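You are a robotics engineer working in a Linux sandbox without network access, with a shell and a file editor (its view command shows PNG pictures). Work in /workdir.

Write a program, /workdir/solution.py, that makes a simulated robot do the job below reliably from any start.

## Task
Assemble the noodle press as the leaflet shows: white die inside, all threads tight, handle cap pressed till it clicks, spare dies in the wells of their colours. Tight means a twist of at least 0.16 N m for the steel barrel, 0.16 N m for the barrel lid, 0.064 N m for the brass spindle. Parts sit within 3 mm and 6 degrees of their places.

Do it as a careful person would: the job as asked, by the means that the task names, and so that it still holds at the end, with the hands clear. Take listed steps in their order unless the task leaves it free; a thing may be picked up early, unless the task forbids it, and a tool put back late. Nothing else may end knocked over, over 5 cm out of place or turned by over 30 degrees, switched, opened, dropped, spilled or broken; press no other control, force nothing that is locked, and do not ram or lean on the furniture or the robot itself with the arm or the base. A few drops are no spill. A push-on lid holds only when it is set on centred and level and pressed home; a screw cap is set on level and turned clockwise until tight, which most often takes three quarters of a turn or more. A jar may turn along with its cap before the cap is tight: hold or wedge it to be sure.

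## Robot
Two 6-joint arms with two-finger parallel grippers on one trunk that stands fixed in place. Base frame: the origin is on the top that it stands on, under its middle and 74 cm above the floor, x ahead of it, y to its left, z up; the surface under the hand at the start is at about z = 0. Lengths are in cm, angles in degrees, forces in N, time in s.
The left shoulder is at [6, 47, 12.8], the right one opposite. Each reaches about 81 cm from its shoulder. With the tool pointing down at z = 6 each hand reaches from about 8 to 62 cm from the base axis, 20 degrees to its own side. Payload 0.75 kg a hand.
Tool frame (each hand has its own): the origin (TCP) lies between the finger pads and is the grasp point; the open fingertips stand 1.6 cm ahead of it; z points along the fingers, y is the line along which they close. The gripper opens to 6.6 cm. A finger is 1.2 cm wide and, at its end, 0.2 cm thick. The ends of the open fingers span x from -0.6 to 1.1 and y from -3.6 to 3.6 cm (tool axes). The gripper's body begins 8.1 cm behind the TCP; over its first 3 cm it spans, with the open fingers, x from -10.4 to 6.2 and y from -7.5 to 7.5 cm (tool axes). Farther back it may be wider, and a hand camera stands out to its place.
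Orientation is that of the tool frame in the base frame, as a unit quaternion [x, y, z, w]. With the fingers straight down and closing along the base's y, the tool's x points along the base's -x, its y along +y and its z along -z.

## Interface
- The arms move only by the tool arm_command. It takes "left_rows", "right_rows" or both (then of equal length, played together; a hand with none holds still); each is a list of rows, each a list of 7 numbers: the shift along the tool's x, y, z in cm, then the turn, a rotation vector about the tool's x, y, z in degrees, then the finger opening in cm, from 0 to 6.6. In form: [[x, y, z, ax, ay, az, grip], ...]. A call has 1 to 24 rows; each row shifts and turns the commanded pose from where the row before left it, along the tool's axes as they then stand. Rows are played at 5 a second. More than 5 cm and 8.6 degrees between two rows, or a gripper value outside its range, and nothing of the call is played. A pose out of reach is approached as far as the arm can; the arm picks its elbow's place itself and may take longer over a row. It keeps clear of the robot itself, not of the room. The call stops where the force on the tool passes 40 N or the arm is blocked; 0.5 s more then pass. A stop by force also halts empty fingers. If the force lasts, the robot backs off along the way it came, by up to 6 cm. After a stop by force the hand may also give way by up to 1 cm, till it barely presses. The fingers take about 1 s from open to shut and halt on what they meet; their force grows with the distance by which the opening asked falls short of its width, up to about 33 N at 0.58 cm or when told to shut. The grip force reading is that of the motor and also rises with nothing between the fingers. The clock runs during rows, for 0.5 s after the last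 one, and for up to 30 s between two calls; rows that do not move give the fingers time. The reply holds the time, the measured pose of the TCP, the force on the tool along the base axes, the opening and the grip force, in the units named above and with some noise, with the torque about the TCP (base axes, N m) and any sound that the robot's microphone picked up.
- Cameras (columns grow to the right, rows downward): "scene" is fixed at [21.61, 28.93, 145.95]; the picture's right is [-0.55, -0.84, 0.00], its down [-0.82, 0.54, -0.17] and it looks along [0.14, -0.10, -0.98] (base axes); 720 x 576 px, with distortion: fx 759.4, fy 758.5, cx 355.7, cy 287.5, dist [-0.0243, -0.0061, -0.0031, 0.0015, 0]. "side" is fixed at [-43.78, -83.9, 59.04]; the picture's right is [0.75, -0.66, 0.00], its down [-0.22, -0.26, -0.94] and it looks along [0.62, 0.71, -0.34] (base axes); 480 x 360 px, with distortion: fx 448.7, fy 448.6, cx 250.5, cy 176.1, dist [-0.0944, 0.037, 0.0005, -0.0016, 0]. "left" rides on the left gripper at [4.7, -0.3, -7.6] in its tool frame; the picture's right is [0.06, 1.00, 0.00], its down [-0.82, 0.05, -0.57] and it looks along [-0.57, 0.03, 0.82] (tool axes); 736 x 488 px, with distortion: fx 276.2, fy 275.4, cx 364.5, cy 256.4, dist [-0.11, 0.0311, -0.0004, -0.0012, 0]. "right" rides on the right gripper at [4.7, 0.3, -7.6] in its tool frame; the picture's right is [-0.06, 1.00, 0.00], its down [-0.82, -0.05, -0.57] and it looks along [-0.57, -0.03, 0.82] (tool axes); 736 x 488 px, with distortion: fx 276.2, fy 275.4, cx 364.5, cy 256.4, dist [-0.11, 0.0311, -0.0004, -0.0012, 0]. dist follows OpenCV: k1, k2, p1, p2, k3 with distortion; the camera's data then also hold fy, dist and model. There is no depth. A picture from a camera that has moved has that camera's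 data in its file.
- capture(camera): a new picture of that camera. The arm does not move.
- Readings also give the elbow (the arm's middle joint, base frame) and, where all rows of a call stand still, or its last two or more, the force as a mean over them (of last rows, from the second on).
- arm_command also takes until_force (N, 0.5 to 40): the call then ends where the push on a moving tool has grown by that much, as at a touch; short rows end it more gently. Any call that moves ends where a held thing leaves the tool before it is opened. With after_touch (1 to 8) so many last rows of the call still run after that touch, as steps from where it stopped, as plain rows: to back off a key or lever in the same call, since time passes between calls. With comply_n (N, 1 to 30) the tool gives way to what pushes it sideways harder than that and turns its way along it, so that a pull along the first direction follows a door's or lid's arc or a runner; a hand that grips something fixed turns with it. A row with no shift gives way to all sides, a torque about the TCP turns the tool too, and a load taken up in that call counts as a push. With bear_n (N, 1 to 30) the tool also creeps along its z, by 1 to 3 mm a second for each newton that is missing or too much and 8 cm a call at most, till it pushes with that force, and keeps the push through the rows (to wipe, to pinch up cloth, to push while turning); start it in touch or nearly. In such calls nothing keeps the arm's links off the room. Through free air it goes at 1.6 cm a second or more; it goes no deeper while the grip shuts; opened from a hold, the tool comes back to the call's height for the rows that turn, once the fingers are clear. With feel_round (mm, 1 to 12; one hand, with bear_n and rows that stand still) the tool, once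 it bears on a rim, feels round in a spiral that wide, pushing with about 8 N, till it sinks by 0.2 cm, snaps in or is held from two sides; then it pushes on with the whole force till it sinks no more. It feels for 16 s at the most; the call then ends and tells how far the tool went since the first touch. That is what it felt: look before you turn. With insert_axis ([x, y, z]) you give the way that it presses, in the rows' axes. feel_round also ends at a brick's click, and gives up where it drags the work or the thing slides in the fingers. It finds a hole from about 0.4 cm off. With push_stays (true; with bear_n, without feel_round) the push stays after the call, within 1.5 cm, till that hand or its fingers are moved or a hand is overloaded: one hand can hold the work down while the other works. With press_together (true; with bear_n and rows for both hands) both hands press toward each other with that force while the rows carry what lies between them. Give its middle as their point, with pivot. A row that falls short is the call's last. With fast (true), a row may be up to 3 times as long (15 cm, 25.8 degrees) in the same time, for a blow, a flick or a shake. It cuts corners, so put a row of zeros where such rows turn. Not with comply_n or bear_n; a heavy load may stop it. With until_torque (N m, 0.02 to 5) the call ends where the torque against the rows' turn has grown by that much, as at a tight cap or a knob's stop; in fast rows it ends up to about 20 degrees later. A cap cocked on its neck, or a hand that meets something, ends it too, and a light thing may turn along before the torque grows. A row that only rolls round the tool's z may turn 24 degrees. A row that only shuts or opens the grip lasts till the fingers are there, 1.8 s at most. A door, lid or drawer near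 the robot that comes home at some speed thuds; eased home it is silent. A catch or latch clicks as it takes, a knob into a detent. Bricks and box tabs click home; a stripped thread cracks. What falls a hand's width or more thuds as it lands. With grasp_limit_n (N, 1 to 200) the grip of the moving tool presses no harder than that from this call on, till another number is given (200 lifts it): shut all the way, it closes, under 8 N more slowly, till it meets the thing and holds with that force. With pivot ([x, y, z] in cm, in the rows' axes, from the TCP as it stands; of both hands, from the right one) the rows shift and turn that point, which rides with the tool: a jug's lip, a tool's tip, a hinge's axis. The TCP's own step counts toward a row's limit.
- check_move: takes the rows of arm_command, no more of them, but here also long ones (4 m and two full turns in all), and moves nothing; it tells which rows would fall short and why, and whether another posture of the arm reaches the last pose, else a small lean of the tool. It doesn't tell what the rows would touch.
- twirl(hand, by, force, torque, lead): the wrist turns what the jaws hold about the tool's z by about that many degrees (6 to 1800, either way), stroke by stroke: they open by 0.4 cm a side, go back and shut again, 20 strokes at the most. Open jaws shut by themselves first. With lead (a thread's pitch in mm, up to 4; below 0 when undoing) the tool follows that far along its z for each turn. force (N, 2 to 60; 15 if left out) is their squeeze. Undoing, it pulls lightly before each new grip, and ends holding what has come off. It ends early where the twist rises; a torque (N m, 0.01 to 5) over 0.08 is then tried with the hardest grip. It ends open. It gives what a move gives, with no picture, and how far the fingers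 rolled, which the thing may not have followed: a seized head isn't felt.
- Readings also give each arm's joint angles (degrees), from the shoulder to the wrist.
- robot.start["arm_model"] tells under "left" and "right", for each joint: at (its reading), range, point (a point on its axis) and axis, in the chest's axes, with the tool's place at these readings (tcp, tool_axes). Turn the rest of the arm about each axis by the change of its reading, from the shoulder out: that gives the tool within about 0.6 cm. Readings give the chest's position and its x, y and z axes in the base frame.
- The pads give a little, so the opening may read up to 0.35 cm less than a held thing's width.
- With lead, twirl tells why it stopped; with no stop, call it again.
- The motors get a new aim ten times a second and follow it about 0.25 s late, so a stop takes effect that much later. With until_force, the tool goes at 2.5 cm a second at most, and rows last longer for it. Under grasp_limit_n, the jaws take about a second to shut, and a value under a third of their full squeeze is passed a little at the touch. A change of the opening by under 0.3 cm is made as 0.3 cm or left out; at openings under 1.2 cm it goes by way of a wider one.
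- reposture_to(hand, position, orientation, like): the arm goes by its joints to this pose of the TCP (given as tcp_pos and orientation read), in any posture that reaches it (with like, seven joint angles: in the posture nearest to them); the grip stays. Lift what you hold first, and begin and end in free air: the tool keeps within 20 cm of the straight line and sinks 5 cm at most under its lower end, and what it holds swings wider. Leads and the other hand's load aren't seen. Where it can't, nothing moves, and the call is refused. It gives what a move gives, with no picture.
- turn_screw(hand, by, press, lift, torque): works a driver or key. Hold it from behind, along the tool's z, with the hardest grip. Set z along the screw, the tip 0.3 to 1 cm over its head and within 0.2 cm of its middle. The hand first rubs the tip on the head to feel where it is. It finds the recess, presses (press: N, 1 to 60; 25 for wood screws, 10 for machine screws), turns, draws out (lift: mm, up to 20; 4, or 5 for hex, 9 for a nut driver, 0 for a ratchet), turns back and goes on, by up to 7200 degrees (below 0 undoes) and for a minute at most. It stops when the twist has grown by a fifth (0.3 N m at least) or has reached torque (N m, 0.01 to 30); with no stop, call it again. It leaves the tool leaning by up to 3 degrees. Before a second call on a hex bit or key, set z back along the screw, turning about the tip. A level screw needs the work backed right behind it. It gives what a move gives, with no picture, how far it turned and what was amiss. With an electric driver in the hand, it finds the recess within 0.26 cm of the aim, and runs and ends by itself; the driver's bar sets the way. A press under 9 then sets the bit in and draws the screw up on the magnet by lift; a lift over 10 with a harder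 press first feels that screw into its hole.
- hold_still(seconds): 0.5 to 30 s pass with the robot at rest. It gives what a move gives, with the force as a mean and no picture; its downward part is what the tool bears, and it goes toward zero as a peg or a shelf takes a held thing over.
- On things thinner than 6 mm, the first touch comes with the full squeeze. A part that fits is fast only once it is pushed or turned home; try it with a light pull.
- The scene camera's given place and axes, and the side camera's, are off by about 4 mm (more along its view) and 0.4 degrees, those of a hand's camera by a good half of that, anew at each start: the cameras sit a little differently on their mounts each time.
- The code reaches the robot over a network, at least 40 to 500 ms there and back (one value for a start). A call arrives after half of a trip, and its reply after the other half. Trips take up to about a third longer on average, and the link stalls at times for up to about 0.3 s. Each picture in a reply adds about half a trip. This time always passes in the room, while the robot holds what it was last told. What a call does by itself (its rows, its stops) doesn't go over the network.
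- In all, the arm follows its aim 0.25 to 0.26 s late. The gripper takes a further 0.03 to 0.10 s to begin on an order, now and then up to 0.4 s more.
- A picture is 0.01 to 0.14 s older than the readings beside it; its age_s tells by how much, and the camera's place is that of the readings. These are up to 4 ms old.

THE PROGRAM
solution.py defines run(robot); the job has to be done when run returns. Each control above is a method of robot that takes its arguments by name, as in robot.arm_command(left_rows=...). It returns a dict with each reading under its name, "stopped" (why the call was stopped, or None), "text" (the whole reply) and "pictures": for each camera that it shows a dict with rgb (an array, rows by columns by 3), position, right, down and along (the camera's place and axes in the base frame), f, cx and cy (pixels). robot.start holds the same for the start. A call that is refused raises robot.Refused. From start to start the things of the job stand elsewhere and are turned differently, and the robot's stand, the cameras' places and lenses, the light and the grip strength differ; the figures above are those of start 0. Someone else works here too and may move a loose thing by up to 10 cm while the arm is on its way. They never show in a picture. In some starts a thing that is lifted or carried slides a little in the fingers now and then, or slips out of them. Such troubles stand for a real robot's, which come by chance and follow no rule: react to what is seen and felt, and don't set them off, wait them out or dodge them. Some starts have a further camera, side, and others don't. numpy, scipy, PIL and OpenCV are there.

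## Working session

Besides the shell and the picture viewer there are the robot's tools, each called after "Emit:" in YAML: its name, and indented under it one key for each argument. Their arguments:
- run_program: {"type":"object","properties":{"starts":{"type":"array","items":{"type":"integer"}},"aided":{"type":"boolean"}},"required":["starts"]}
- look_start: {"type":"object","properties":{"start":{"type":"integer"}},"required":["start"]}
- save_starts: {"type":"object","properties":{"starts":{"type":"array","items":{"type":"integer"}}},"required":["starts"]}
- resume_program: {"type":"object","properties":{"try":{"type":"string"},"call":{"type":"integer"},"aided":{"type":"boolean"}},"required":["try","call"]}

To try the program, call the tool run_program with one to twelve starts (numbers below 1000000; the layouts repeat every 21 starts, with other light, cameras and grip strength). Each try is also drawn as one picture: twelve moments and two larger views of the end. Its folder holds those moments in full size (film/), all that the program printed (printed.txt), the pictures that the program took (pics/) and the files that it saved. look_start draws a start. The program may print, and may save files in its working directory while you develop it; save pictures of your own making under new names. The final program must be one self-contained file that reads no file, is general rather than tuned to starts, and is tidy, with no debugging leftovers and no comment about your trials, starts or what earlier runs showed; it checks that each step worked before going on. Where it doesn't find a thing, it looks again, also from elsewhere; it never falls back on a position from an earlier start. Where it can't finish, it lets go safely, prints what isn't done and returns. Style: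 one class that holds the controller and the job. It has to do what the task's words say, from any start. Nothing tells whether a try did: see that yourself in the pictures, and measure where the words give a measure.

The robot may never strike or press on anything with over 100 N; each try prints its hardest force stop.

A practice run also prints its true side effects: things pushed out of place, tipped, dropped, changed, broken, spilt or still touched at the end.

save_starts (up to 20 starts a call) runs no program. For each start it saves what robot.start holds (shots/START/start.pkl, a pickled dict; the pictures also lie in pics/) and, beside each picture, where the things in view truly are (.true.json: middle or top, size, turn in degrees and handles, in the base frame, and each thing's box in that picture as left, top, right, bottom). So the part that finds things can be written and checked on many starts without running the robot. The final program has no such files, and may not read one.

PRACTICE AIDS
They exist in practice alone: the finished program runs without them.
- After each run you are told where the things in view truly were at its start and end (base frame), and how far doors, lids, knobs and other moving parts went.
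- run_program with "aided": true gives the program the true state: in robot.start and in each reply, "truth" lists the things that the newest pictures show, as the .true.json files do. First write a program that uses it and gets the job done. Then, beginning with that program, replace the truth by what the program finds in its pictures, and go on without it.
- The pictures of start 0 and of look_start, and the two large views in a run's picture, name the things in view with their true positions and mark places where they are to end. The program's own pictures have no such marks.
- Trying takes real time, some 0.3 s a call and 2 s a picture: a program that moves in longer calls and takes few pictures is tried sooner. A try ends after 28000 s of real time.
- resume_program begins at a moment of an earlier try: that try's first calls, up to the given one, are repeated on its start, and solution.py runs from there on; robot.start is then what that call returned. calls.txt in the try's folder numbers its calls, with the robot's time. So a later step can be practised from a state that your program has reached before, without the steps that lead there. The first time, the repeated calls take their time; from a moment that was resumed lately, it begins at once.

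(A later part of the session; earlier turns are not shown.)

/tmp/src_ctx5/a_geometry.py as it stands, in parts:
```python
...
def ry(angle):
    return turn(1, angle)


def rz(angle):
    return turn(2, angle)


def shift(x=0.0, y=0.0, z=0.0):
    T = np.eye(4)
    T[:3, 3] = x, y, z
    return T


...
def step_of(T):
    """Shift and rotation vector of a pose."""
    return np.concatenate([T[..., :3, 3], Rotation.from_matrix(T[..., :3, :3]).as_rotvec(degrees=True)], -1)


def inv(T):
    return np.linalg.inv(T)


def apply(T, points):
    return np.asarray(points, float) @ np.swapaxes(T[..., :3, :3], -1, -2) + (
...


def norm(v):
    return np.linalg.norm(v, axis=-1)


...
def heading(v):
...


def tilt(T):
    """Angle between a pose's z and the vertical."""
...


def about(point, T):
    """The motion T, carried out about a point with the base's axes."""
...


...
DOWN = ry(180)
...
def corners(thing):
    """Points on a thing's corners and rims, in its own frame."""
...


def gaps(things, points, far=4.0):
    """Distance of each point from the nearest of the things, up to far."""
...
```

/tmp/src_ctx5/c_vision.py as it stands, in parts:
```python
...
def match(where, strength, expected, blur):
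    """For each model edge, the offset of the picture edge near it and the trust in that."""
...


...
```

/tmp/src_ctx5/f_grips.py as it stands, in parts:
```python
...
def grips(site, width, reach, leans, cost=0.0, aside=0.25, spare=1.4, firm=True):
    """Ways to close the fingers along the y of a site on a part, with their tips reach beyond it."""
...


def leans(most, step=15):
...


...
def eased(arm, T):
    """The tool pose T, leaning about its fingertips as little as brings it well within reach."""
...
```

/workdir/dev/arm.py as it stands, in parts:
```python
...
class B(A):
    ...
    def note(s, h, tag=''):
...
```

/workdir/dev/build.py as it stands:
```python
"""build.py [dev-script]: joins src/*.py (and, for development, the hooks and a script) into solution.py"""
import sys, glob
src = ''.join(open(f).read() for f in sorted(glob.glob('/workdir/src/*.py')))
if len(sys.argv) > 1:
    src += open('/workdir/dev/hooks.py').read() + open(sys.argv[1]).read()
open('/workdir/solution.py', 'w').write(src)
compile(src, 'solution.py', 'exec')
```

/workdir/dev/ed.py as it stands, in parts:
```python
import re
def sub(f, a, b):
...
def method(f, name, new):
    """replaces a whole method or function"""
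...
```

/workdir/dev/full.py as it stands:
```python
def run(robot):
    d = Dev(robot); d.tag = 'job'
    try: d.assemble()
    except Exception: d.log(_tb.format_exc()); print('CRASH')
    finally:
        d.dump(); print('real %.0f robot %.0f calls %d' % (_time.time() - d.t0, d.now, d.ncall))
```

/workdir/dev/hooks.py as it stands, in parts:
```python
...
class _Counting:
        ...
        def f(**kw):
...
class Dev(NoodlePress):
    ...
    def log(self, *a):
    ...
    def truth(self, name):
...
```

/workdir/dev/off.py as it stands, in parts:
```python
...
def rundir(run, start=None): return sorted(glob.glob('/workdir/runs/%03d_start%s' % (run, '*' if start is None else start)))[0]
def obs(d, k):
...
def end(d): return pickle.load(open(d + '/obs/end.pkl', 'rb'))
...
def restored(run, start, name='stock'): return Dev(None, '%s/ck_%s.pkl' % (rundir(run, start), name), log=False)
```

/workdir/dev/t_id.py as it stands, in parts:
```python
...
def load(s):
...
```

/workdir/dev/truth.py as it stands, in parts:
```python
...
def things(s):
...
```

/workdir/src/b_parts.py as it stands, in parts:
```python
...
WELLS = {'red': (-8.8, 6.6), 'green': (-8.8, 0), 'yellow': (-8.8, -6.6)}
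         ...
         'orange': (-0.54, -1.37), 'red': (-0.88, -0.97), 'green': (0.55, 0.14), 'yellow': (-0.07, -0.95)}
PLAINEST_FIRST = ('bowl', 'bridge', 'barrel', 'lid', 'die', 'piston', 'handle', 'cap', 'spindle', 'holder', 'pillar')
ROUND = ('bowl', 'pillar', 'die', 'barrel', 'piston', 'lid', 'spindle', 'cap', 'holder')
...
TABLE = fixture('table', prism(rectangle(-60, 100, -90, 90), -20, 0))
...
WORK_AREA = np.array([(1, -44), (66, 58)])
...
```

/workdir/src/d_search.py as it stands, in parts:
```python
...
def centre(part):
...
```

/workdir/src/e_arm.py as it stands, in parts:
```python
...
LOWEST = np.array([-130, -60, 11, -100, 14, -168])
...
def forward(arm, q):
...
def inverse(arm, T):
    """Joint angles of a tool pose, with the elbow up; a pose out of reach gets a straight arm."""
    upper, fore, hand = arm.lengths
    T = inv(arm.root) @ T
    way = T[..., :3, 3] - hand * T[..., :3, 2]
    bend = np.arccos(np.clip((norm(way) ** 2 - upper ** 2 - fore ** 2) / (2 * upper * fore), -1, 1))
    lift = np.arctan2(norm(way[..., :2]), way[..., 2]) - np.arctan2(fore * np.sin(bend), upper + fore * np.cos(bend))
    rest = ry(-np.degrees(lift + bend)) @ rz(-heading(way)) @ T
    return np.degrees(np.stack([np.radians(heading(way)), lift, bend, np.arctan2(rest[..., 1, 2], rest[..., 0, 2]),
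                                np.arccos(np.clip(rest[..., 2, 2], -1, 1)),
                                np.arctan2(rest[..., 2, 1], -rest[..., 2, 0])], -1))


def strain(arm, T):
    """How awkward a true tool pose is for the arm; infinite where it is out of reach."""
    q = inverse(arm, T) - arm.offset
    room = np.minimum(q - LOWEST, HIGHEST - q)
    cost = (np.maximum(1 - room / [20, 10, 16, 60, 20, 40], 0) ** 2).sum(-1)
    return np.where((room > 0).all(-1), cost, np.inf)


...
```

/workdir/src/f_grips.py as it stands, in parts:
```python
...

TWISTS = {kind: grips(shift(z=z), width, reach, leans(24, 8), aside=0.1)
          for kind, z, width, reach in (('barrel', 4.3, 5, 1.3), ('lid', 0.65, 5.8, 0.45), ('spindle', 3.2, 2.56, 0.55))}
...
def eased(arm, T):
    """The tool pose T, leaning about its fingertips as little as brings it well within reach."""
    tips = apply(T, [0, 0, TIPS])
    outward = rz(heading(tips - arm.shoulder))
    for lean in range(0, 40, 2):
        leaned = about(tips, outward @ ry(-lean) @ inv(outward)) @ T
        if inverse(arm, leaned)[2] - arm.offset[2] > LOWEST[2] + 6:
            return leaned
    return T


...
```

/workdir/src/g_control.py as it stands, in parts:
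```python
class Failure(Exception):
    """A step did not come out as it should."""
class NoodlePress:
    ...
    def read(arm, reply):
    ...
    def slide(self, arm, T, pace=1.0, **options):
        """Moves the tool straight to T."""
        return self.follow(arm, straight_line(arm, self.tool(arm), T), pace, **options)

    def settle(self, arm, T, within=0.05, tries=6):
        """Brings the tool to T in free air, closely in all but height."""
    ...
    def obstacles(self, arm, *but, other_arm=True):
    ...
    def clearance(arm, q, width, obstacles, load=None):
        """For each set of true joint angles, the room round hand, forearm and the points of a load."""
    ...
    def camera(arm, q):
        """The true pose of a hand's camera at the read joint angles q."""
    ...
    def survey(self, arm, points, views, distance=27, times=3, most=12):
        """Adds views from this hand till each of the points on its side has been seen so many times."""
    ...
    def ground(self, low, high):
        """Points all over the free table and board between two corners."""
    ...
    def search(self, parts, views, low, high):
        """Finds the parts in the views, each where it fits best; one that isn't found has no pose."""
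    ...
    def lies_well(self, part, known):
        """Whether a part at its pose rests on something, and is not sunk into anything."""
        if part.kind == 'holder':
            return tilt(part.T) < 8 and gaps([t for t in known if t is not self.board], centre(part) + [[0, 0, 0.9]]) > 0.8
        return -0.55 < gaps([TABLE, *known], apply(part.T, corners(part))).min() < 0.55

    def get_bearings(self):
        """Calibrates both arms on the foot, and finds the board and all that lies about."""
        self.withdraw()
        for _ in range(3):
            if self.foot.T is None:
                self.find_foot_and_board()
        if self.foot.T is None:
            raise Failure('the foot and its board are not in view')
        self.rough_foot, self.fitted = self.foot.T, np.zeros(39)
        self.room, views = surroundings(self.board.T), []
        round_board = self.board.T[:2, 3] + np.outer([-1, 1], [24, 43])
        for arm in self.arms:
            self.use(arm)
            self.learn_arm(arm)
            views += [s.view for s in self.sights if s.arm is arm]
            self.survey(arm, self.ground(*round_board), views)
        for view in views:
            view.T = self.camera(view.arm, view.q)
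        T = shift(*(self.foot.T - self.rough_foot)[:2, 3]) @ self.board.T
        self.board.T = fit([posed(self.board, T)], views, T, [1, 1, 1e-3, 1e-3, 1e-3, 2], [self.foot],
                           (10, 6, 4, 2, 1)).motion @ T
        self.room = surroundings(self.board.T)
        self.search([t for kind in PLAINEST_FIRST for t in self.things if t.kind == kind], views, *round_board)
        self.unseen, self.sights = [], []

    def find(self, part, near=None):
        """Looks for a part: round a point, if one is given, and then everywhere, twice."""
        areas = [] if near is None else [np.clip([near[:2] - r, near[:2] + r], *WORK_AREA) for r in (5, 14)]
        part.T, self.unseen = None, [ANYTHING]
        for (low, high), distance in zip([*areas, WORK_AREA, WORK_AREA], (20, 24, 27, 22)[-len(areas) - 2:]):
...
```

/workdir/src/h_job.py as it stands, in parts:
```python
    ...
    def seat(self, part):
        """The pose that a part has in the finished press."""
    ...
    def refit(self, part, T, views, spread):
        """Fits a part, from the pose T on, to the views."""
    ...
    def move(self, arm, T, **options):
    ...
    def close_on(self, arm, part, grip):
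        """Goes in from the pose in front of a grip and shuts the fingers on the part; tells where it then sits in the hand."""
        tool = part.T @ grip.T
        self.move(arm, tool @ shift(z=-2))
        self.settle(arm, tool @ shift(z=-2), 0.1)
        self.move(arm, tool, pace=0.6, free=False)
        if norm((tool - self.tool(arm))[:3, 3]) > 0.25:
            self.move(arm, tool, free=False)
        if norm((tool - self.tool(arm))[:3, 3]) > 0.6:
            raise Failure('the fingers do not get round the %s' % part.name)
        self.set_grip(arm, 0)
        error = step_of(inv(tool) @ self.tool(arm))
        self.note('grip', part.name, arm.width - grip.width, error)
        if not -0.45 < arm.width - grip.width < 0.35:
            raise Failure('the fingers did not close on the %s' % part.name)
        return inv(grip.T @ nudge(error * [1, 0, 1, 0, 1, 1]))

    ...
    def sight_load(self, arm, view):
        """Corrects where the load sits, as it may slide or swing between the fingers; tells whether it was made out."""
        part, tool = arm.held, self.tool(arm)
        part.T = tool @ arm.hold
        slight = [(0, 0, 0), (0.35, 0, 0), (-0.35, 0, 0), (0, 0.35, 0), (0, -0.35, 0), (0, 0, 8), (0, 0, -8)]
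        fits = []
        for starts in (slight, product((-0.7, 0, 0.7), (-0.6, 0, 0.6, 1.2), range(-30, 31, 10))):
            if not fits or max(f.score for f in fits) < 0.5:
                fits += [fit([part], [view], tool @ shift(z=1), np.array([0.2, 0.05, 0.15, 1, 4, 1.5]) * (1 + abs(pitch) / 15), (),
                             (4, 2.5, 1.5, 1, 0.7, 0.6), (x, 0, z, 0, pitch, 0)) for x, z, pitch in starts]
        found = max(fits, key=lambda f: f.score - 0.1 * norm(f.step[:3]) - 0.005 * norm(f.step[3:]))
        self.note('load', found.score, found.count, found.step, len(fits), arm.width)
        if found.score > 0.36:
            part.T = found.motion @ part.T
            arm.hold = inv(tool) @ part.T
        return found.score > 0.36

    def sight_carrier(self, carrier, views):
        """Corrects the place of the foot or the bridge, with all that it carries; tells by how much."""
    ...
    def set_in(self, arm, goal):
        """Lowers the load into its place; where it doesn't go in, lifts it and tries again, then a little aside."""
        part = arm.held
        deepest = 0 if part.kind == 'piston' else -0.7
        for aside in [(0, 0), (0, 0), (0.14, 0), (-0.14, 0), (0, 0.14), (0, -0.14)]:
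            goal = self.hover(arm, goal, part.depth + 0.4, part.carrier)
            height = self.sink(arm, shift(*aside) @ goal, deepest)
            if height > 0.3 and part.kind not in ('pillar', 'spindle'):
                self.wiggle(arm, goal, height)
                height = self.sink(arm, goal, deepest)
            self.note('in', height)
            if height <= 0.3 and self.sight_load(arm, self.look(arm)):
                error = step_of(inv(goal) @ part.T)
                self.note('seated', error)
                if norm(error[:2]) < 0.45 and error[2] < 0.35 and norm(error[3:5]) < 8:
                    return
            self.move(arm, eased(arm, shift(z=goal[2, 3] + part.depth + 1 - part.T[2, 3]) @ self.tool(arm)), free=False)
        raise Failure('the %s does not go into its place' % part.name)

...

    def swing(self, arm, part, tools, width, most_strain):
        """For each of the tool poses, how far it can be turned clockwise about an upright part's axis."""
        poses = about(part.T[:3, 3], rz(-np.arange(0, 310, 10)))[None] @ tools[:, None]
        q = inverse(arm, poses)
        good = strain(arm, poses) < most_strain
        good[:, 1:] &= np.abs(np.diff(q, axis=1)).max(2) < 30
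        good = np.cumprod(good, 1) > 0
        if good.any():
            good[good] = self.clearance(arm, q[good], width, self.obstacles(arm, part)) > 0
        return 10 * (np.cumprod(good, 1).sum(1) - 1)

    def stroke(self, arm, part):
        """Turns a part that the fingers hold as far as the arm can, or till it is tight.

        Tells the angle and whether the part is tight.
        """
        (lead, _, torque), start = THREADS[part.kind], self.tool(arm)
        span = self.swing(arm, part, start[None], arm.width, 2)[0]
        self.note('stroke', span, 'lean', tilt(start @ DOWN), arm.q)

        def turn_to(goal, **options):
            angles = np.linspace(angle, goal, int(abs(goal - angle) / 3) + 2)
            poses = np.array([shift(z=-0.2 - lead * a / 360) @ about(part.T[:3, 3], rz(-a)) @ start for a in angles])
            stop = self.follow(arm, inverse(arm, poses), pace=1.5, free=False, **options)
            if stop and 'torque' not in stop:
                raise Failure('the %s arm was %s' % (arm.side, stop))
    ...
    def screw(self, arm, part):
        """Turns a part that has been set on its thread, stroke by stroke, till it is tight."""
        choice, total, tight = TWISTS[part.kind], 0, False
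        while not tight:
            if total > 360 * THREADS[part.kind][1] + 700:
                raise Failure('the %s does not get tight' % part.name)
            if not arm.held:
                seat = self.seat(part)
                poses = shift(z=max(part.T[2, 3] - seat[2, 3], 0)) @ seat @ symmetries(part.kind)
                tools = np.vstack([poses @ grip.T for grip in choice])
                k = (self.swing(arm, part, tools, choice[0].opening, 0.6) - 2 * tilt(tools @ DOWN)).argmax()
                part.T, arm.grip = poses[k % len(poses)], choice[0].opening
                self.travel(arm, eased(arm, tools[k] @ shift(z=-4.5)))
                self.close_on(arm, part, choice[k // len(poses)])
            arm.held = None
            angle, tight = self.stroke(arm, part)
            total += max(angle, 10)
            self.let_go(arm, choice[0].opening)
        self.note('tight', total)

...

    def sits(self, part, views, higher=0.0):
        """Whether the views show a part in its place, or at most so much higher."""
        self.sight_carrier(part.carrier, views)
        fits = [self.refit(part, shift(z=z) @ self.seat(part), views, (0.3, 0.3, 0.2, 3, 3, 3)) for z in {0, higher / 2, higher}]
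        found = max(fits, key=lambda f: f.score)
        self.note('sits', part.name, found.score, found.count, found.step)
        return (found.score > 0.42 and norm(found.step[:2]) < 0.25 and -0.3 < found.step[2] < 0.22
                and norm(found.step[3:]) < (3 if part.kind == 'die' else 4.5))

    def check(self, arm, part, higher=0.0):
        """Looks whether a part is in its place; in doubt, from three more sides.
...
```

View /workdir/out/m.png

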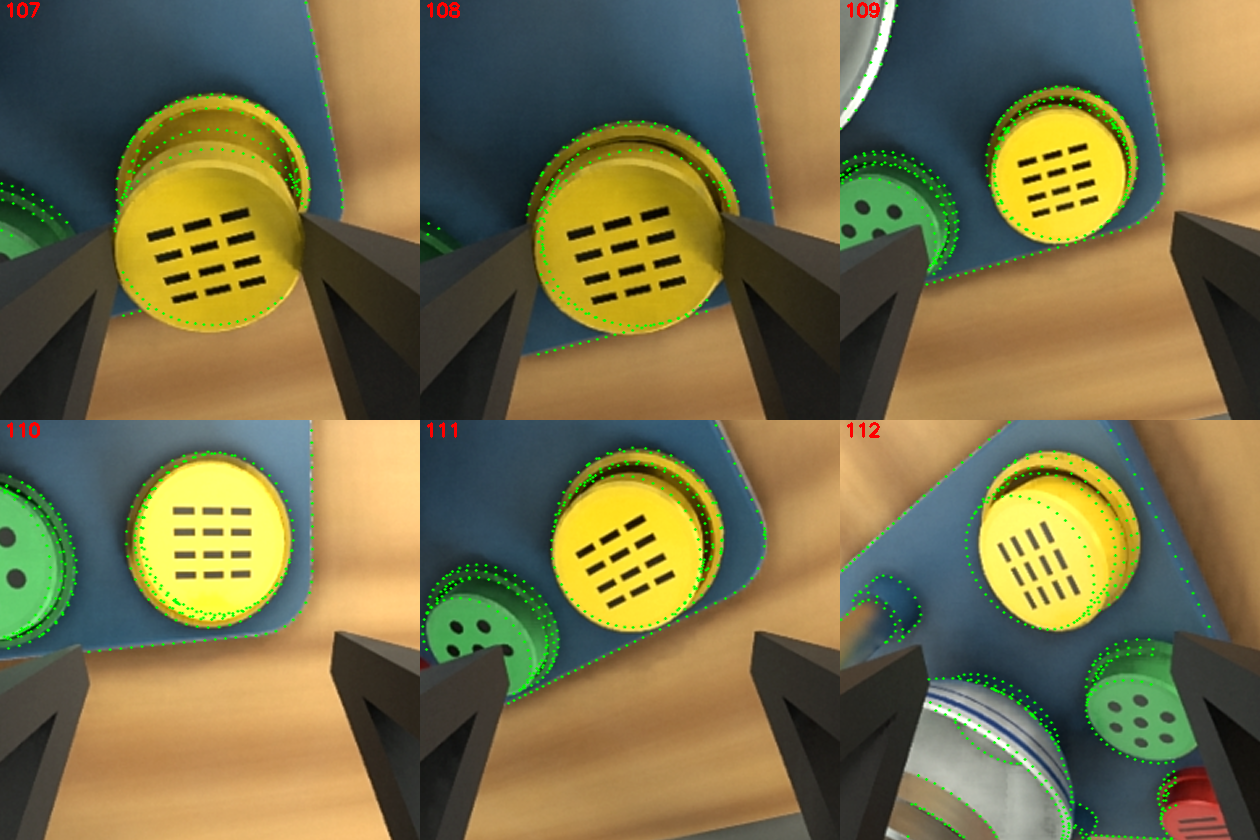

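```bash
cd /workdir && cat > dev/t_sink.py <<'E'
exec(open("/workdir/dev/off.py").read())
import re
rows=[]
for a in sys.argv[1:]:
  for D in sorted(glob.glob('/workdir/runs/%03d_start*'%int(a))):
    e=end(D); M={m['call']:m for m in e['moves']}; A={a.side:a for a in e['arms']}
    L=open(D+'/log.txt').read().split('\n')
    for k,l in enumerate(L):
        if ' over ' in l:
            c=int(re.match(r'\[(\d+)',l)[1]); out=[]
            for j in (1,2,3):
                m=M.get(c+j)
                if m is None or 'sink' not in L[k+j]: break
                arm=A[m['side']]; T=forward(arm,m['q']+arm.offset); G=forward(arm,m['goal']+arm.offset); d=(T-G)[:3,3]
                out.append((norm(d[:2]),d[2]))
                if j==1: m1=m
            if len(out)>=2: rows.append((m1['q'][2],m1['side']=='left',*out[0],*out[1],*(m1['q']-m1['goal'])))
R=np.array(rows); print(len(R))
for lo,hi in ((0,22),(22,28),(28,36),(36,50),(50,80),(80,180)):
    S=R[(R[:,0]>=lo)&(R[:,0]<hi)]
    if len(S): print(lo,hi,len(S),'lat1 rms %.2f max %.2f  z1 %.2f+-%.2f | lat2 rms %.2f max %.2f z2 %.2f+-%.2f'%(np.sqrt((S[:,2]**2).mean()),S[:,2].max(),S[:,3].mean(),S[:,3].std(),np.sqrt((S[:,4]**2).mean()),S[:,4].max(),S[:,5].mean(),S[:,5].std()), S[:,6:].std(0))
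E
python3 dev/t_sink.py 25
```

```text
143
0 22 17 lat1 rms 0.10 max 0.20  z1 -0.11+-0.27 | lat2 rms 0.11 max 0.16 z2 -0.01+-0.22 [0.07 0.3  0.57 0.16 0.4  0.13]
22 28 8 lat1 rms 0.10 max 0.14  z1 0.12+-0.21 | lat2 rms 0.10 max 0.19 z2 0.14+-0.20 [0.06 0.12 0.39 0.1  0.27 0.18]
28 36 24 lat1 rms 0.08 max 0.16  z1 -0.11+-0.16 | lat2 rms 0.09 max 0.19 z2 -0.03+-0.19 [0.07 0.2  0.46 0.15 0.34 0.16]
36 50 48 lat1 rms 0.09 max 0.29  z1 -0.06+-0.19 | lat2 rms 0.08 max 0.18 z2 -0.02+-0.20 [0.06 0.14 0.34 0.16 0.24 0.12]
50 80 26 lat1 rms 0.09 max 0.16  z1 0.06+-0.14 | lat2 rms 0.08 max 0.16 z2 0.09+-0.20 [0.06 0.12 0.27 0.16 0.23 0.15]
80 180 20 lat1 rms 0.09 max 0.15  z1 -0.01+-0.08 | lat2 rms 0.11 max 0.23 z2 0.13+-0.12 [0.09 0.13 0.15 0.15 0.16 0.2 ]
```

```bash
cd /workdir && sed -e 's/out.append((norm(d\[:2\]),d\[2\]))/out.append(d)/' -e 's/if len(out)>=2: rows.append.*/if len(out)>=2: rows.append(np.r_[out[0],out[1]])/' -e '/^for lo,hi/,$d' dev/t_sink.py > /tmp/t2.py && cat >> /tmp/t2.py <<'E'
a=R[:,:2].ravel(); b=R[:,3:5].ravel(); g=a@b/(a@a); print('gain',g,'rms before',b.std()*1.41,'after',(b-g*a).std()*1.41)
a=R[:,2]; b=R[:,5]; print(np.corrcoef(a,b)[0,1])
E
python3 /tmp/t2.py 25
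cat > dev/t_sw.py <<'E'
exec(open("/workdir/dev/off.py").read())
for s,ck in ((7,'391'),(3,None)):
    if ck is None: ck=sorted(int(f.split('_')[-1][:-4]) for f in glob.glob(rundir(25,s)+'/ck_*.pkl'))[-1]
    d=restored(25,s,ck); arm=d.left; d.right.q=inverse(d.right.nominal,shift(6,-47,20)@rz(14)@shift(23)@DOWN)
    for kind,z,w,r in (('barrel', 4.3, 5, 1.3), ('lid', 0.65, 5.8, 0.45), ('spindle', 3.2, 2.56, 0.55)):
        part=d.part(kind); seat=shift(z=part.rest/2)@d.seat(part); keep=[(p,p.T) for p in d.parts]
        for p in d.parts[d.parts.index(part)+1:]: p.T=None
        for p in d.parts[:d.parts.index(part)]: p.T=d.seat(p)
        part.T=seat
        for least in (15,22,28):
          out=[]
          for lean in (0,8,16,24,32,40,48):
            best=0
            for sg in (1,-1):
                g=grips(shift(z=z),w,r,[sg*lean],aside=0.1)[0]; tools=seat@rz(np.arange(0,360,10))@g.T
                poses=about(seat[:3,3],rz(-np.arange(0,310,10)))[None]@tools[:,None]; q=inverse(arm,poses)
                good=(strain(arm,poses)<0.6)&(q[...,2]-arm.offset[2]>least); good[:,1:]&=np.abs(np.diff(q,axis=1)).max(2)<30
                good=np.cumprod(good,1)>0
                if good.any(): good[good]=d.clearance(arm,q[good],g.opening,d.obstacles(arm,part))>0
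                best=max(best,10*(np.cumprod(good,1).sum(1)-1).max())
            out.append(int(best))
          print(s,kind,least,out)
        for p,T in keep: p.T=T
E
python3 dev/t_sw.py
```

```text
143
gain 0.5268288266926118 rms before 0.08980432091290394 after 0.07630021191104067
0.45770673326230155
7 barrel 15 [0, 160, 160, 160, 160, 160, 70]
7 barrel 22 [0, 140, 160, 160, 160, 160, 70]
7 barrel 28 [0, 100, 140, 140, 160, 160, 70]
7 lid 15 [0, 120, 140, 160, 160, 160, 70]
7 lid 22 [0, 100, 140, 140, 160, 160, 70]
7 lid 28 [0, 60, 120, 140, 140, 160, 70]
7 spindle 15 [0, 40, 120, 140, 140, 160, 160]
7 spindle 22 [0, 0, 100, 120, 140, 140, 160]
7 spindle 28 [0, 0, 80, 120, 140, 140, 140]
3 barrel 15 [300, 300, 260, 230, 210, 210, 90]
3 barrel 22 [300, 300, 250, 220, 210, 210, 90]
3 barrel 28 [300, 300, 230, 210, 200, 190, 80]
3 lid 15 [300, 300, 230, 210, 210, 200, 80]
3 lid 22 [300, 290, 230, 210, 200, 190, 80]
3 lid 28 [300, 250, 210, 190, 190, 190, 80]
3 spindle 15 [300, 240, 210, 190, 190, 190, 90]
3 spindle 22 [300, 210, 190, 190, 190, 190, 90]
3 spindle 28 [300, 190, 180, 170, 170, 180, 90]
```

```bash
cd /workdir && cat dev/truth.py; cat > dev/t_sp.py <<'E'
exec(open("/workdir/dev/off.py").read())
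import re, truth
for s in (2,3,4,5,6,7,8,10):
    D=rundir(25,s); cks=sorted(int(f.split('_')[-1][:-4]) for f in glob.glob(D+'/ck_*.pkl')); d=restored(25,s,cks[0])
    p=d.part('spindle'); t=truth.things(s); t=[x for x in (t.values() if isinstance(t,dict) else t) if 'spindle' in x['name']][0]
    print(s,'true',t['centre'],t.get('yaw'),'est',None if p.T is None else (centre(p),round(heading(p.T[:3,2])),round(tilt(p.T))),'%.2f'%p.score)
    for l in open(D+'/log.txt'):
        if re.search('(take|find) spindle',l): print('    ',re.sub(r'\s+',' ',l)[:120])
        if 'grip spindle' in l: break
E
python3 dev/t_sp.py
```

```text
import json, glob
def things(s):
    out=[]
    for c in ['scene','left','right','side']:
        try: t=json.load(open(f'/workdir/shots/{s}/pics/000_{c}.true.json'))['things']
        except FileNotFoundError: continue
        for x in t:
            if not any(o['name']==x['name'] and o['centre']==x['centre'] for o in out): out.append(x)
    return out
2 true [31.3, -14.8, 2.5] 11.0 est (array([ 31.05, -14.74,   2.47]), -170, 89) 0.52
     [440 917s] take spindle right lean 29.34 0.17 123 [-0.27 0.35 -0.02 0.37 -1.63 2.98] 
     [451 941s] find spindle 5 0.48 (array([ 30.72, -13.07, 2.45]), np.float64(91.43749141596574)) 
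     [454 960s] take spindle right lean 21.44 0.54 132 [-0.01 0.05 -0.06 -0.13 0.72 -0.59] 
3 true [53.1, 13.4, 1.4] 14.0 est (array([52.42, 13.83,  1.32]), -39, 100) 0.54
     [438 898s] take spindle left lean 5.27 0.64 127 [ 0.06 -0. 0.01 -0.1 -0.06 -1.4 ] 
4 true [45.3, -19.6, 2.5] 136.0 est (array([ 45.14, -19.45,   2.44]), 46, 90) 0.59
     [449 1136s] take spindle right lean 15.00 0.56 139 [-0.02 0.01 -0.01 -0.42 0.42 -0.54] 
5 true [47.2, -29.9, 2.5] 48.0 est (array([ 46.9 , -30.25,   2.45]), -137, 91) 0.47
     [1093 2080s] take spindle right lean 20.65 0.18 130 [ 0.41 0.82 0.01 -0.11 0.15 -5.16] 
     [1105 2107s] find spindle 5 0.50 (array([ 45.61, -29.53, 2.55]), np.float64(90.31265627574975)) 
     [1107 2116s] take spindle right lean 20.31 0.57 133 [ 0.01 0.04 -0.12 0.3 -0.32 0.29] 
6 true [24.3, -1.6, 2.5] -11.0 est (array([23.79, -1.69,  2.39]), 80, 90) 0.56
     [452 1024s] take spindle left lean 40.30 0.71 113 [-0.02 -0.14 -0.05 -0.4 0.07 -0.65] 
7 true [34.8, -14.3, 2.5] 88.0 est (array([ 45.17, -21.34,   2.8 ]), -48, 16) 0.55
8 true [62.7, 5.9, 1.3] -9.0 est (array([ 45.07, -16.61,   2.76]), 160, 11) 0.43
     [440 963s] take spindle left lean 48.68 0.19 124 [-0.18 0.26 -0.04 -0.77 1.72 -1.68] 
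     [454 994s] find spindle 5 0.44 (array([ 44.91, -16.52, 2.43]), np.float64(4.411120250012409)) 
     [456 1016s] take spindle right lean 35.75 0.49 117 [ 0. 0.06 0.04 0.79 -1.01 -0.68] 
10 true [46.7, -23.0, 2.5] 169.0 est (array([ 46.45, -22.68,   2.49]), 39, 90) 0.58
     [446 1016s] take spindle right lean 20.43 0.25 114 [-0.19 0.62 0.02 0.09 -0.09 5.05] 
     [459 1044s] find spindle 5 0.58 (array([ 45.57, -21.37, 2.45]), np.float64(90.54675398975995)) 
     [461 1056s] take spindle right lean 20.55 0.57 128 [ 0.05 -0.02 0.05 -0.42 0.51 0.76] 
```

```bash
cd /workdir && rm -rf /tmp/src_ctx6 && cp -r src /tmp/src_ctx6 && cd dev && python3 - <<'E'
from ed import *
sub('f', "TWISTS = {kind: grips(shift(z=z), width, reach, leans(24, 8), aside=0.1)", "TWISTS = {kind: grips(shift(z=z), width, reach, leans(32, 8), aside=0.1)")
sub('f', "        if inverse(arm, leaned)[2] - arm.offset[2] > LOWEST[2] + 6:", "        if bend(arm, leaned) > LOWEST[2] + 9:")
sub('e', '''def strain(arm, T):''', '''def bend(arm, T):
    """The elbow's angle as it is read at a true tool pose; the straighter it is, the less the tool keeps its height."""
    return inverse(arm, T)[..., 2] - arm.offset[2]


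def strain(arm, T):''')
sub('e', "    bend = np.arccos(np.clip((norm(way)", "    elbow = np.arccos(np.clip((norm(way)")
sub('e', "np.arctan2(fore * np.sin(bend), upper + fore * np.cos(bend))", "np.arctan2(fore * np.sin(elbow), upper + fore * np.cos(elbow))")
sub('e', "ry(-np.degrees(lift + bend))", "ry(-np.degrees(lift + elbow))")
sub('e', "[np.radians(heading(way)), lift, bend, ", "[np.radians(heading(way)), lift, elbow, ")
sub('g', '''        """Moves the tool straight to T."""
''', '''        """Moves the tool straight to T."""
        if bend(arm, T) < LOWEST[2] - 3:
            raise Failure('the %s arm does not reach so far' % arm.side)
''')
sub('h', '''        self.move(arm, tool @ shift(z=-2))
        self.settle(arm, tool @ shift(z=-2), 0.1)
''', '''        self.move(arm, eased(arm, tool @ shift(z=-2)))
        self.settle(arm, eased(arm, tool @ shift(z=-2)), 0.1)
''')
sub('h', "    def swing(self, arm, part, tools, width, most_strain):", "    def swing(self, arm, part, tools, width, most_strain, least_bend):")
sub('h', "        good = strain(arm, poses) < most_strain\n", "        good = (strain(arm, poses) < most_strain) & (bend(arm, poses) > least_bend)\n")
sub('h', "self.swing(arm, part, start[None], arm.width, 2)[0]", "self.swing(arm, part, start[None], arm.width, 2, min(22, arm.q[2] - 1))[0]")
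sub('h', "self.swing(arm, part, tools, choice[0].opening, 0.6) - 2", "self.swing(arm, part, tools, choice[0].opening, 0.6, 26) - 2")
# in-hand sight with what hides the load
sub('h', '''        fits = []
        for starts in (slight''', '''        fits, hiders = [], [p for p in self.parts if p.done and gaps([p], centre(part)[None]) < 3]
        for starts in (slight''')
sub('h', "* (1 + abs(pitch) / 15), (),\n", "* (1 + abs(pitch) / 15), hiders,\n")
method('h', 'sits', '''
    def sits(self, part, views, higher=0.0):
        """Whether the views show a part in its place, or at most so much higher."""
        self.sight_carrier(part.carrier, views)
        fits = {z: self.refit(part, shift(z=z) @ self.seat(part), views, (0.3, 0.3, 0.2, 3, 3, 3)) for z in (0, higher / 2, higher)}
        z, found = max(fits.items(), key=lambda item: item[1].score)
        self.note('sits', part.name, found.score, found.count, z, found.step)
        return (found.score > 0.42 and found.count > 50 and norm(found.step[:2]) < 0.25 and -0.3 < z + found.step[2] < higher + 0.22
                and norm(found.step[3:]) < (3 if part.kind == 'die' else 4.5))
''')
sub('h', "            if height > 0.3 and part.kind not in ('pillar', 'spindle'):", "            if part.tint in WELLS or height > 0.3 and part.kind not in ('pillar', 'spindle'):")
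sub('b', "'cap', 'spindle', 'holder', 'pillar')", "'cap', 'holder', 'spindle', 'pillar')")
sub('g', '''        return -0.55 < gaps([TABLE, *known], apply(part.T, corners(part))).min() < 0.55''', '''        points = np.linspace(apply(part.T, corners(part)), centre(part), 4, endpoint=False).reshape(-1, 3)
        return -0.45 < gaps([TABLE, *known], points).min() < 0.55''')
E
cd .. && sed -n '/^def gaps/,/^def /p' src/a_geometry.py | head -30; grep -h "sits" runs/025_start*/log.txt | awk '{n=$4; if($5=="die"){n=$4$5; s=$6;c=$7}else{s=$5;c=$6}; if(s>0.42){if(!(n in m)||c<m[n])m[n]=c}} END{for(k in m)printf "%s %d; ", k,m[k]}'
cat > dev/t_load.py <<'E'
exec(open("/workdir/dev/off.py").read())
run,s,ck,name=int(sys.argv[1]),sys.argv[2],sys.argv[3],sys.argv[4]
d=restored(run,s,ck); D=rundir(run,s); d.note=lambda *a: print(*[round(x,2) if isinstance(x,float) else x for x in a]); part=d.part(name); n=0
for f in sorted(glob.glob(D+'/obs/[0-9][0-9][0-9].pkl')):
    o=pickle.load(open(f,'rb'))
    if o['held']!=name or o['call']<int(ck): continue
    v=obs(D,int(f[-7:-4])); arm=d.left if o['side']=='left' else d.right; arm.q=o['q']; arm.held=part; arm.hold=o['hold']; arm.width=o['width']
    t=time.time(); print(o['call'],end=' '); d.sight_load(arm,v); print('     ',step_of(inv(d.seat(part))@part.T)[:3], round(tilt(part.T)), '%.1fs'%(time.time()-t)); n+=1
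    if n>=int(sys.argv[5]): break
E
python3 dev/t_load.py 25 5 336 piston 4; python3 dev/t_load.py 25 5 782 piston 4
```

```text
def gaps(things, points, far=4.0):
    """Distance of each point from the nearest of the things, up to far."""
    flat = points.reshape(-1, 3)
    gap = np.full(len(flat), float(far))
    for thing in things:
        for s in thing.shape:
            centre = apply(thing.T @ s.at, s.centre)
            near = np.flatnonzero(((flat - centre) ** 2).sum(1) < (s.radius + far) ** 2)
            if len(near):
                gap[near] = np.minimum(gap[near], s.gap(s, apply(s.back @ inv(thing.T), flat[near])))
    return gap.reshape(points.shape[:-1])


def hidden(things, points, eye):
spindle 114; barrel 224; cap 44; pillar 83; lid 260; piston 74; greendie 85; whitedie 100; reddie 78; bridge 602; bowl 231; handle 205; yellowdie 13; 346 load 0.69 122 [-0.16  0.05 -0.01  0.25 -0.07  0.14] 7 1.25
      [-0.22 -0.16  6.2 ] 3 0.1s
367 load 0.7 53 [-0.    0.01 -0.05 -0.1  -0.97  0.06] 7 1.25
      [ 0.   -0.11  1.23] 1 0.1s
370 load 0.69 122 [ 0.13 -0.02 -0.2   0.56  7.34 -0.22] 7 1.25
      [0.24 0.21 6.16] 2 0.1s
392 load 0.68 51 [-0.01  0.01 -0.04 -0.17 -1.05  0.07] 7 1.25
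      [-0.07 -0.04  0.98] 1 0.1s
792 load 0.69 135 [-0.16  0.06 -0.06 -0.12 -0.19  0.33] 7 1.25
      [ 0.03 -0.21  5.21] 1 0.1s
807 load 0.67 48 [ 0.06 -0.   -0.12  0.09  0.79 -0.09] 7 1.25
      [0.17 0.12 1.05] 1 0.1s
810 load 0.68 135 [-0.   -0.    0.    0.1  -0.06 -0.08] 7 1.25
      [0.14 0.11 5.21] 0 0.1s
825 load 0.73 43 [-0.03  0.01  0.05 -0.6   0.41  0.5 ] 7 1.25
      [0.06 0.01 0.64] 1 0.1s
```

```bash
cd /workdir/dev && python3 - <<'E'
from ed import *
sub('h', "found.count > 50 and", "found.count > 35 and")
sub('g', '''        self.search([t for kind in PLAINEST_FIRST for t in self.things if t.kind == kind], views, *round_board)
''', '''        self.search([t for kind in PLAINEST_FIRST for t in self.things if t.kind == kind], views, *round_board)
        missing = [part for part in self.parts if part.T is None]
        if missing:
            for arm in (self.right, self.left):
                self.survey(arm, self.ground(*WORK_AREA), views)
            self.search(missing, views, *WORK_AREA)
''')
E
cd .. && python3 - <<'E'
import sys; sys.path.insert(0,'dev'); import truth
for s in range(21):
    T=truth.things(s); b=[t for t in T if 'board' in t['name']]; by=3.8 if s in (5,7) else 8.8
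    print(s,[(t['name'][:14],t['centre']) for t in T if any(k in t['name'] for k in ('spindle','pillar','die','cap','lid','barrel','piston','handle','bowl','bridge')) and (abs(t['centre'][0]-34.5)>22 or abs(t['centre'][1]-by)>41)])
E
cat > dev/t_all.py <<'E'
"""t_all.py RUN starts..: first search offline against the truth"""
exec(open("/workdir/dev/off.py").read())
import truth
run=int(sys.argv[1])
for s in sys.argv[2:]:
    D=rundir(run,s); ck=min(int(f.split('_')[-1][:-4]) for f in glob.glob(D+'/ck_*.pkl')); d=restored(run,s,ck); V=[]
    for f in sorted(glob.glob(D+'/obs/[0-9][0-9][0-9].pkl')):
        v=obs(D,int(f[-7:-4]))
        if v.o.call>ck: break
        v.arm=d.left if v.o.side=='left' else d.right; v.T=d.camera(v.arm,v.q); V.append(v)
    t=time.time(); d.search([t for kind in PLAINEST_FIRST for t in d.things if t.kind == kind],V,*(d.board.T[:2,3]+np.outer([-1,1],[24,43])))
    T=truth.things(int(s)%21); out=[]
    for p in d.things[2:]:
        if p.T is None: out.append(p.name+' MISSING'); continue
        if p.kind=='holder': out.append('h%.2f'%p.score); continue
        e=min(norm(centre(p)-x['centre']) for x in T if all(w in x['name'] for w in p.name.split()))
        if e>0.6 or p.score<0.6: out.append('%s %.2f e%.1f'%(p.name,p.score,e))
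    print(s,'%.0fs'%(time.time()-t),'; '.join(out),flush=True)
E
(python3 dev/t_all.py 25 2 3 4 5 > /tmp/a.txt 2>&1 &  python3 dev/t_all.py 25 6 7 8 10 > /tmp/b.txt 2>&1; wait); cat /tmp/a.txt /tmp/b.txt
```

```text
0 [('steel pillar', [32.5, 50.2, 3.5])]
1 []
2 []
3 []
4 []
5 []
6 []
7 []
8 [('brass spindle', [62.7, 5.9, 1.3])]
9 []
10 []
11 []
12 []
13 []
14 []
15 []
16 []
17 [('steel pillar', [36.8, 50.7, 3.5])]
18 []
19 [('steel pillar', [33.5, 50.1, 0.9])]
20 [('steel pillar', [27.5, 50.2, 3.5])]
2 22s bowl 0.76 e0.8; pillar 0.57 e0.7; pillar 0.54 e0.8; bridge 0.74 e1.0; white die 0.83 e0.9; barrel 0.76 e0.7; piston 0.72 e0.8; spindle 0.52 e0.3; h0.67; h0.65; h0.61
3 22s bowl 0.74 e0.9; pillar 0.61 e0.9; pillar 0.53 e0.8; bridge 0.75 e1.0; white die 0.85 e1.0; barrel 0.76 e0.7; piston 0.72 e0.8; lid 0.71 e0.6; spindle 0.54 e0.8; handle 0.68 e0.6; cap 0.57 e0.6; yellow die 0.82 e0.7; h0.73; h0.69; h0.74
4 23s pillar 0.55 e0.3; spindle 0.59 e0.2; h0.72; h0.80; holder MISSING
5 24s pillar 0.56 e0.3; pillar 0.49 e0.4; spindle 0.47 e0.5; h0.72; h0.65; h0.63
6 22s bowl 0.82 e0.9; pillar 0.69 e1.0; pillar 0.64 e0.9; bridge 0.78 e1.1; white die 0.85 e1.0; barrel 0.83 e0.9; piston 0.78 e0.8; spindle 0.56 e0.5; h0.81; h0.74; h0.75
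7 23s pillar 0.59 e0.2; pillar 0.59 e0.4; spindle 0.55 e0.4; h0.77; h0.72; h0.66
8 23s pillar 0.58 e0.6; lid 0.81 e0.6; spindle MISSING; handle 0.74 e0.7; cap 0.75 e0.6; red die 0.85 e0.7; yellow die 0.84 e0.6; h0.78; h0.74; h0.63
10 24s bowl 0.77 e0.8; pillar 0.66 e1.1; pillar 0.63 e0.8; bridge 0.77 e0.9; white die 0.87 e0.7; barrel 0.82 e1.0; piston 0.76 e0.8; spindle 0.58 e0.4; red die 0.83 e0.6; h0.75; h0.72; h0.70
```

```bash
cd /workdir && cat > dev/t_slip.py <<'E'
exec(open("/workdir/dev/off.py").read())
import re
for a in sys.argv[1:]:
  for D in sorted(glob.glob('/workdir/runs/%03d_start*'%int(a))):
    if D.endswith('025_start8'): continue
    try: e=end(D)
    except Exception: continue
    A={a.side:a for a in e['arms']}; L=open(D+'/log.txt').read().split('\n')
    for m in e['moves']:
        if m['stop'] and 'left the tool' in m['stop']:
            arm=A[m['side']]; T=forward(arm,m['q']+arm.offset); S=forward(arm,m['start']+arm.offset); G=forward(arm,m['goal']+arm.offset)
            nxt=[l for l in L if ' find ' in l and int(re.match(r'\[(\d+)',l)[1])>m['call']][:1]
            print(D[-11:],m['call'],m['held'],'from',S[:3,3].round(0),'at',T[:3,3].round(0),'to',G[:3,3].round(0),re.sub(r'\s+|np.float64|array',' ',nxt[0])[12:100] if nxt else '')
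    big=[re.sub(r'\s+',' ',l)[:70] for l in L if ' load ' in l and max(map(abs,map(float,re.search(r'\d \[(.*?)\]',l)[1].split()[:3])))>0.35]
    if big: print('   slides',D[-11:],big[:4])
E
python3 dev/t_slip.py 22 25
```

```text
   slides /022_start1 ['[187 448s] load 0.84 105 [-0.36 -0.01 -0.14 -0.47 10.2 -0.88]']
/022_start2 355 lid from [23. -1.  6.] at [22.  9.  8.] to [41.  9. 19.] ind lid 5 0.76 ( ([20.05, 6.88, 2.31]),  (0.48222129827925464))
025_start10 492 spindle from [14.  4.  2.] at [14.  4.  5.] to [14.  4.  5.] find spindle 6 0.55 ( ([12.57, 4.97, 1.08]),  (92.51539001205825))
   slides 025_start10 ['[182 417s] load 0.67 690 [-0.06 -0.04 0.36 -0.15 -0.14 0.32] 7 4.95', '[384 840s] load 0.77 342 [-0.06 -0.04 0.64 -0.02 -0.12 -0.23] 7 5.68']
/025_start2 737 red die from [ 53. -15.   6.] at [ 36. -11.   8.] to [32. 15.  7.] find red die 7 0.80 ( ([ 38.69, -15.33, 1.96]),  (2.146409618663736))
   slides /025_start2 ['[354 719s] load 0.73 334 [-0. 0.06 0.64 0.18 0.36 0.31] 7 5.64']
   slides /025_start3 ['[97 244s] load 0.72 201 [ 0.42 0.01 -0.04 -0.88 -3.39 -2.36] 7 0.34']
/025_start4 886 yellow die from [33.  2.  6.] at [33.  2.  8.] to [33.  2.  9.] find yellow die 7 0.81 ( ([32.82, 2.28, 3.49]),  (25.034118134857604))
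   slides /025_start4 ['[113 338s] load 0.77 200 [ 0.37 -0.05 -0. -1.71 -2.18 1.61] 7 0.34']
   slides /025_start6 ['[341 747s] load 0.80 319 [-0.02 0.01 -0.47 -0.1 -0.19 0.07] 7 5.76']
/025_start7 172 bridge from [41. 35.  4.] at [41. 35.  7.] to [41. 35.  7.] ind bridge 5 0.77 ( ([40.78, 35.48, 2.05]),  (0.09576597356098292))
```

```bash
cd /workdir && cat dev/mock2.py | head -60; timeout 550 python3 dev/mock2.py 5 2>&1 | tail -15 | cut -c1-200
```

```text
"""mock2.py layouts... : the whole job against a perfect, contact-free fake robot, with the parts where real runs found them"""
exec(open("/workdir/dev/off.py").read())
import os
def layout(s):
    f = '/workdir/out/layout%d.pkl' % s
    if not os.path.exists(f):
        if s in (5, 9, 13):
            old = _In(open(rundir(10, s) + '/ck_stock2.pkl', 'rb')).load(); L = [(t.name, t.T) for t in old['things']]
        else:
            d = rundir(9, s); E = end(d); arms = {a.side: a for a in E['arms']}; V = [v for v in allobs(d) if v.o.tag in ('cal', 'survey')]
            for a in arms.values(): a.root = shift(*a.shoulder)
            for v in V: v.T = NoodlePress.camera(arms[v.o.side], v.q)
            n = NoodlePress(Record(start=pickle.load(open(f'/workdir/shots/{s}/start.pkl', 'rb')))); n.foot.T = E['foot']; n.board.T = T = n.foot.T @ shift(-7.2, .3, -n.foot.T[2, 3])
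            n.board.T = fit([n.board], V, T, [1, 1, 1e-3, 1e-3, 1e-3, 2], [n.foot], (10, 6, 4, 2, 1)).motion @ T; n.room = surroundings(n.board.T)
            n.search([t for kind in PLAINEST_FIRST for t in n.things if t.kind == kind], V, *WORK_AREA); L = [(t.name, t.T) for t in n.things]
        pickle.dump(L, open(f, 'wb'))
    return pickle.load(open(f, 'rb'))
class Fake:
    Refused = ValueError
    def __init__(self, s): self.start = pickle.load(open(f'/workdir/shots/{s}/start.pkl', 'rb')); self.t = 0; self.heard = None
    def bind(self, d): self.d = d; self.aim = {a.side: a.aim.copy() for a in d.arms}; self.w = {a.side: a.width for a in d.arms}
    def reply(self):
        r = {'time': self.t, 'stopped': None, 'text': 'ok'}
        for a in self.d.arms:
            q = inverse(a.nominal, self.aim[a.side]); T = forward(a.nominal, q - trail(q, 0)); s = a.side
            r.update({s + '_tcp_pos': T[:3, 3], s + '_orientation': Rotation.from_matrix(T[:3, :3]).as_quat(), s + '_width': self.w[s], s + '_force': np.zeros(3), s + '_torque': np.zeros(3)})
        return r
    def arm_command(self, **kw):
        for s in ('left', 'right'):
            for row in kw.get(s + '_rows', []): self.aim[s] = self.aim[s] @ nudge(row[:6]); self.w[s] = row[6] or self.width; self.t += 0.2
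        self.t += 0.7; return self.reply()
class Mock(Dev):
    def get_bearings(self):
        L = list(layout(self.s))
        for t in self.things:
            k = next((k for k, (n, T) in enumerate(L) if n == t.name), None)
            if k is not None: t.T = L.pop(k)[1]
        self.room, self.unseen = surroundings(self.board.T), []
        for a in self.arms: self.park(a)
        globals()['fit'] = lambda *a, **k: Record(motion=np.eye(4), step=np.zeros(6), score=0.8, count=200)
    def look(self, arm): return Record(T=self.camera(arm, arm.q))
    def close_on(self, arm, part, grip): self.robot._r.width = grip.width; return super().close_on(arm, part, grip)
    def stroke(self, arm, part):
        a, _ = super().stroke(arm, part); part.total = getattr(part, 'total', 0) + a; return a, part.total >= 360 * THREADS[part.kind][1] + 20
    def press_home(self, arm, cap):
        self.robot._r.width = 0
        try: super().press_home(arm, cap)
        except Failure: self.heard = 'snap'
    def find(self, part, near=None): raise Failure('mock: ' + part.name + ' lost')
    def relay(self, *a):
        t = time.time(); r = super().relay(*a); self.log('planned relay', r.cost, '%.0fs' % (time.time() - t)); return r
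_fit = fit; _trail = trail
def trail(q, play): return _trail(q, 0)
for s in map(int, sys.argv[1:]):
    fit = _fit; layout(s); os.makedirs('/tmp/mock%d' % s, exist_ok=True); os.chdir('/tmp/mock%d' % s)
    f = Fake(s); d = Mock(f); f.bind(d); d.s = s; t = time.time(); d.assemble(); print(s, 'cpu %.0f robot %.0f calls %d' % (time.time() - t, d.now, d.ncall))
The press is assembled.
5 cpu 35 robot 1554 calls 656
```

```bash
cd /workdir && python3 dev/build.py dev/full.py
```

```text
(no output)
```

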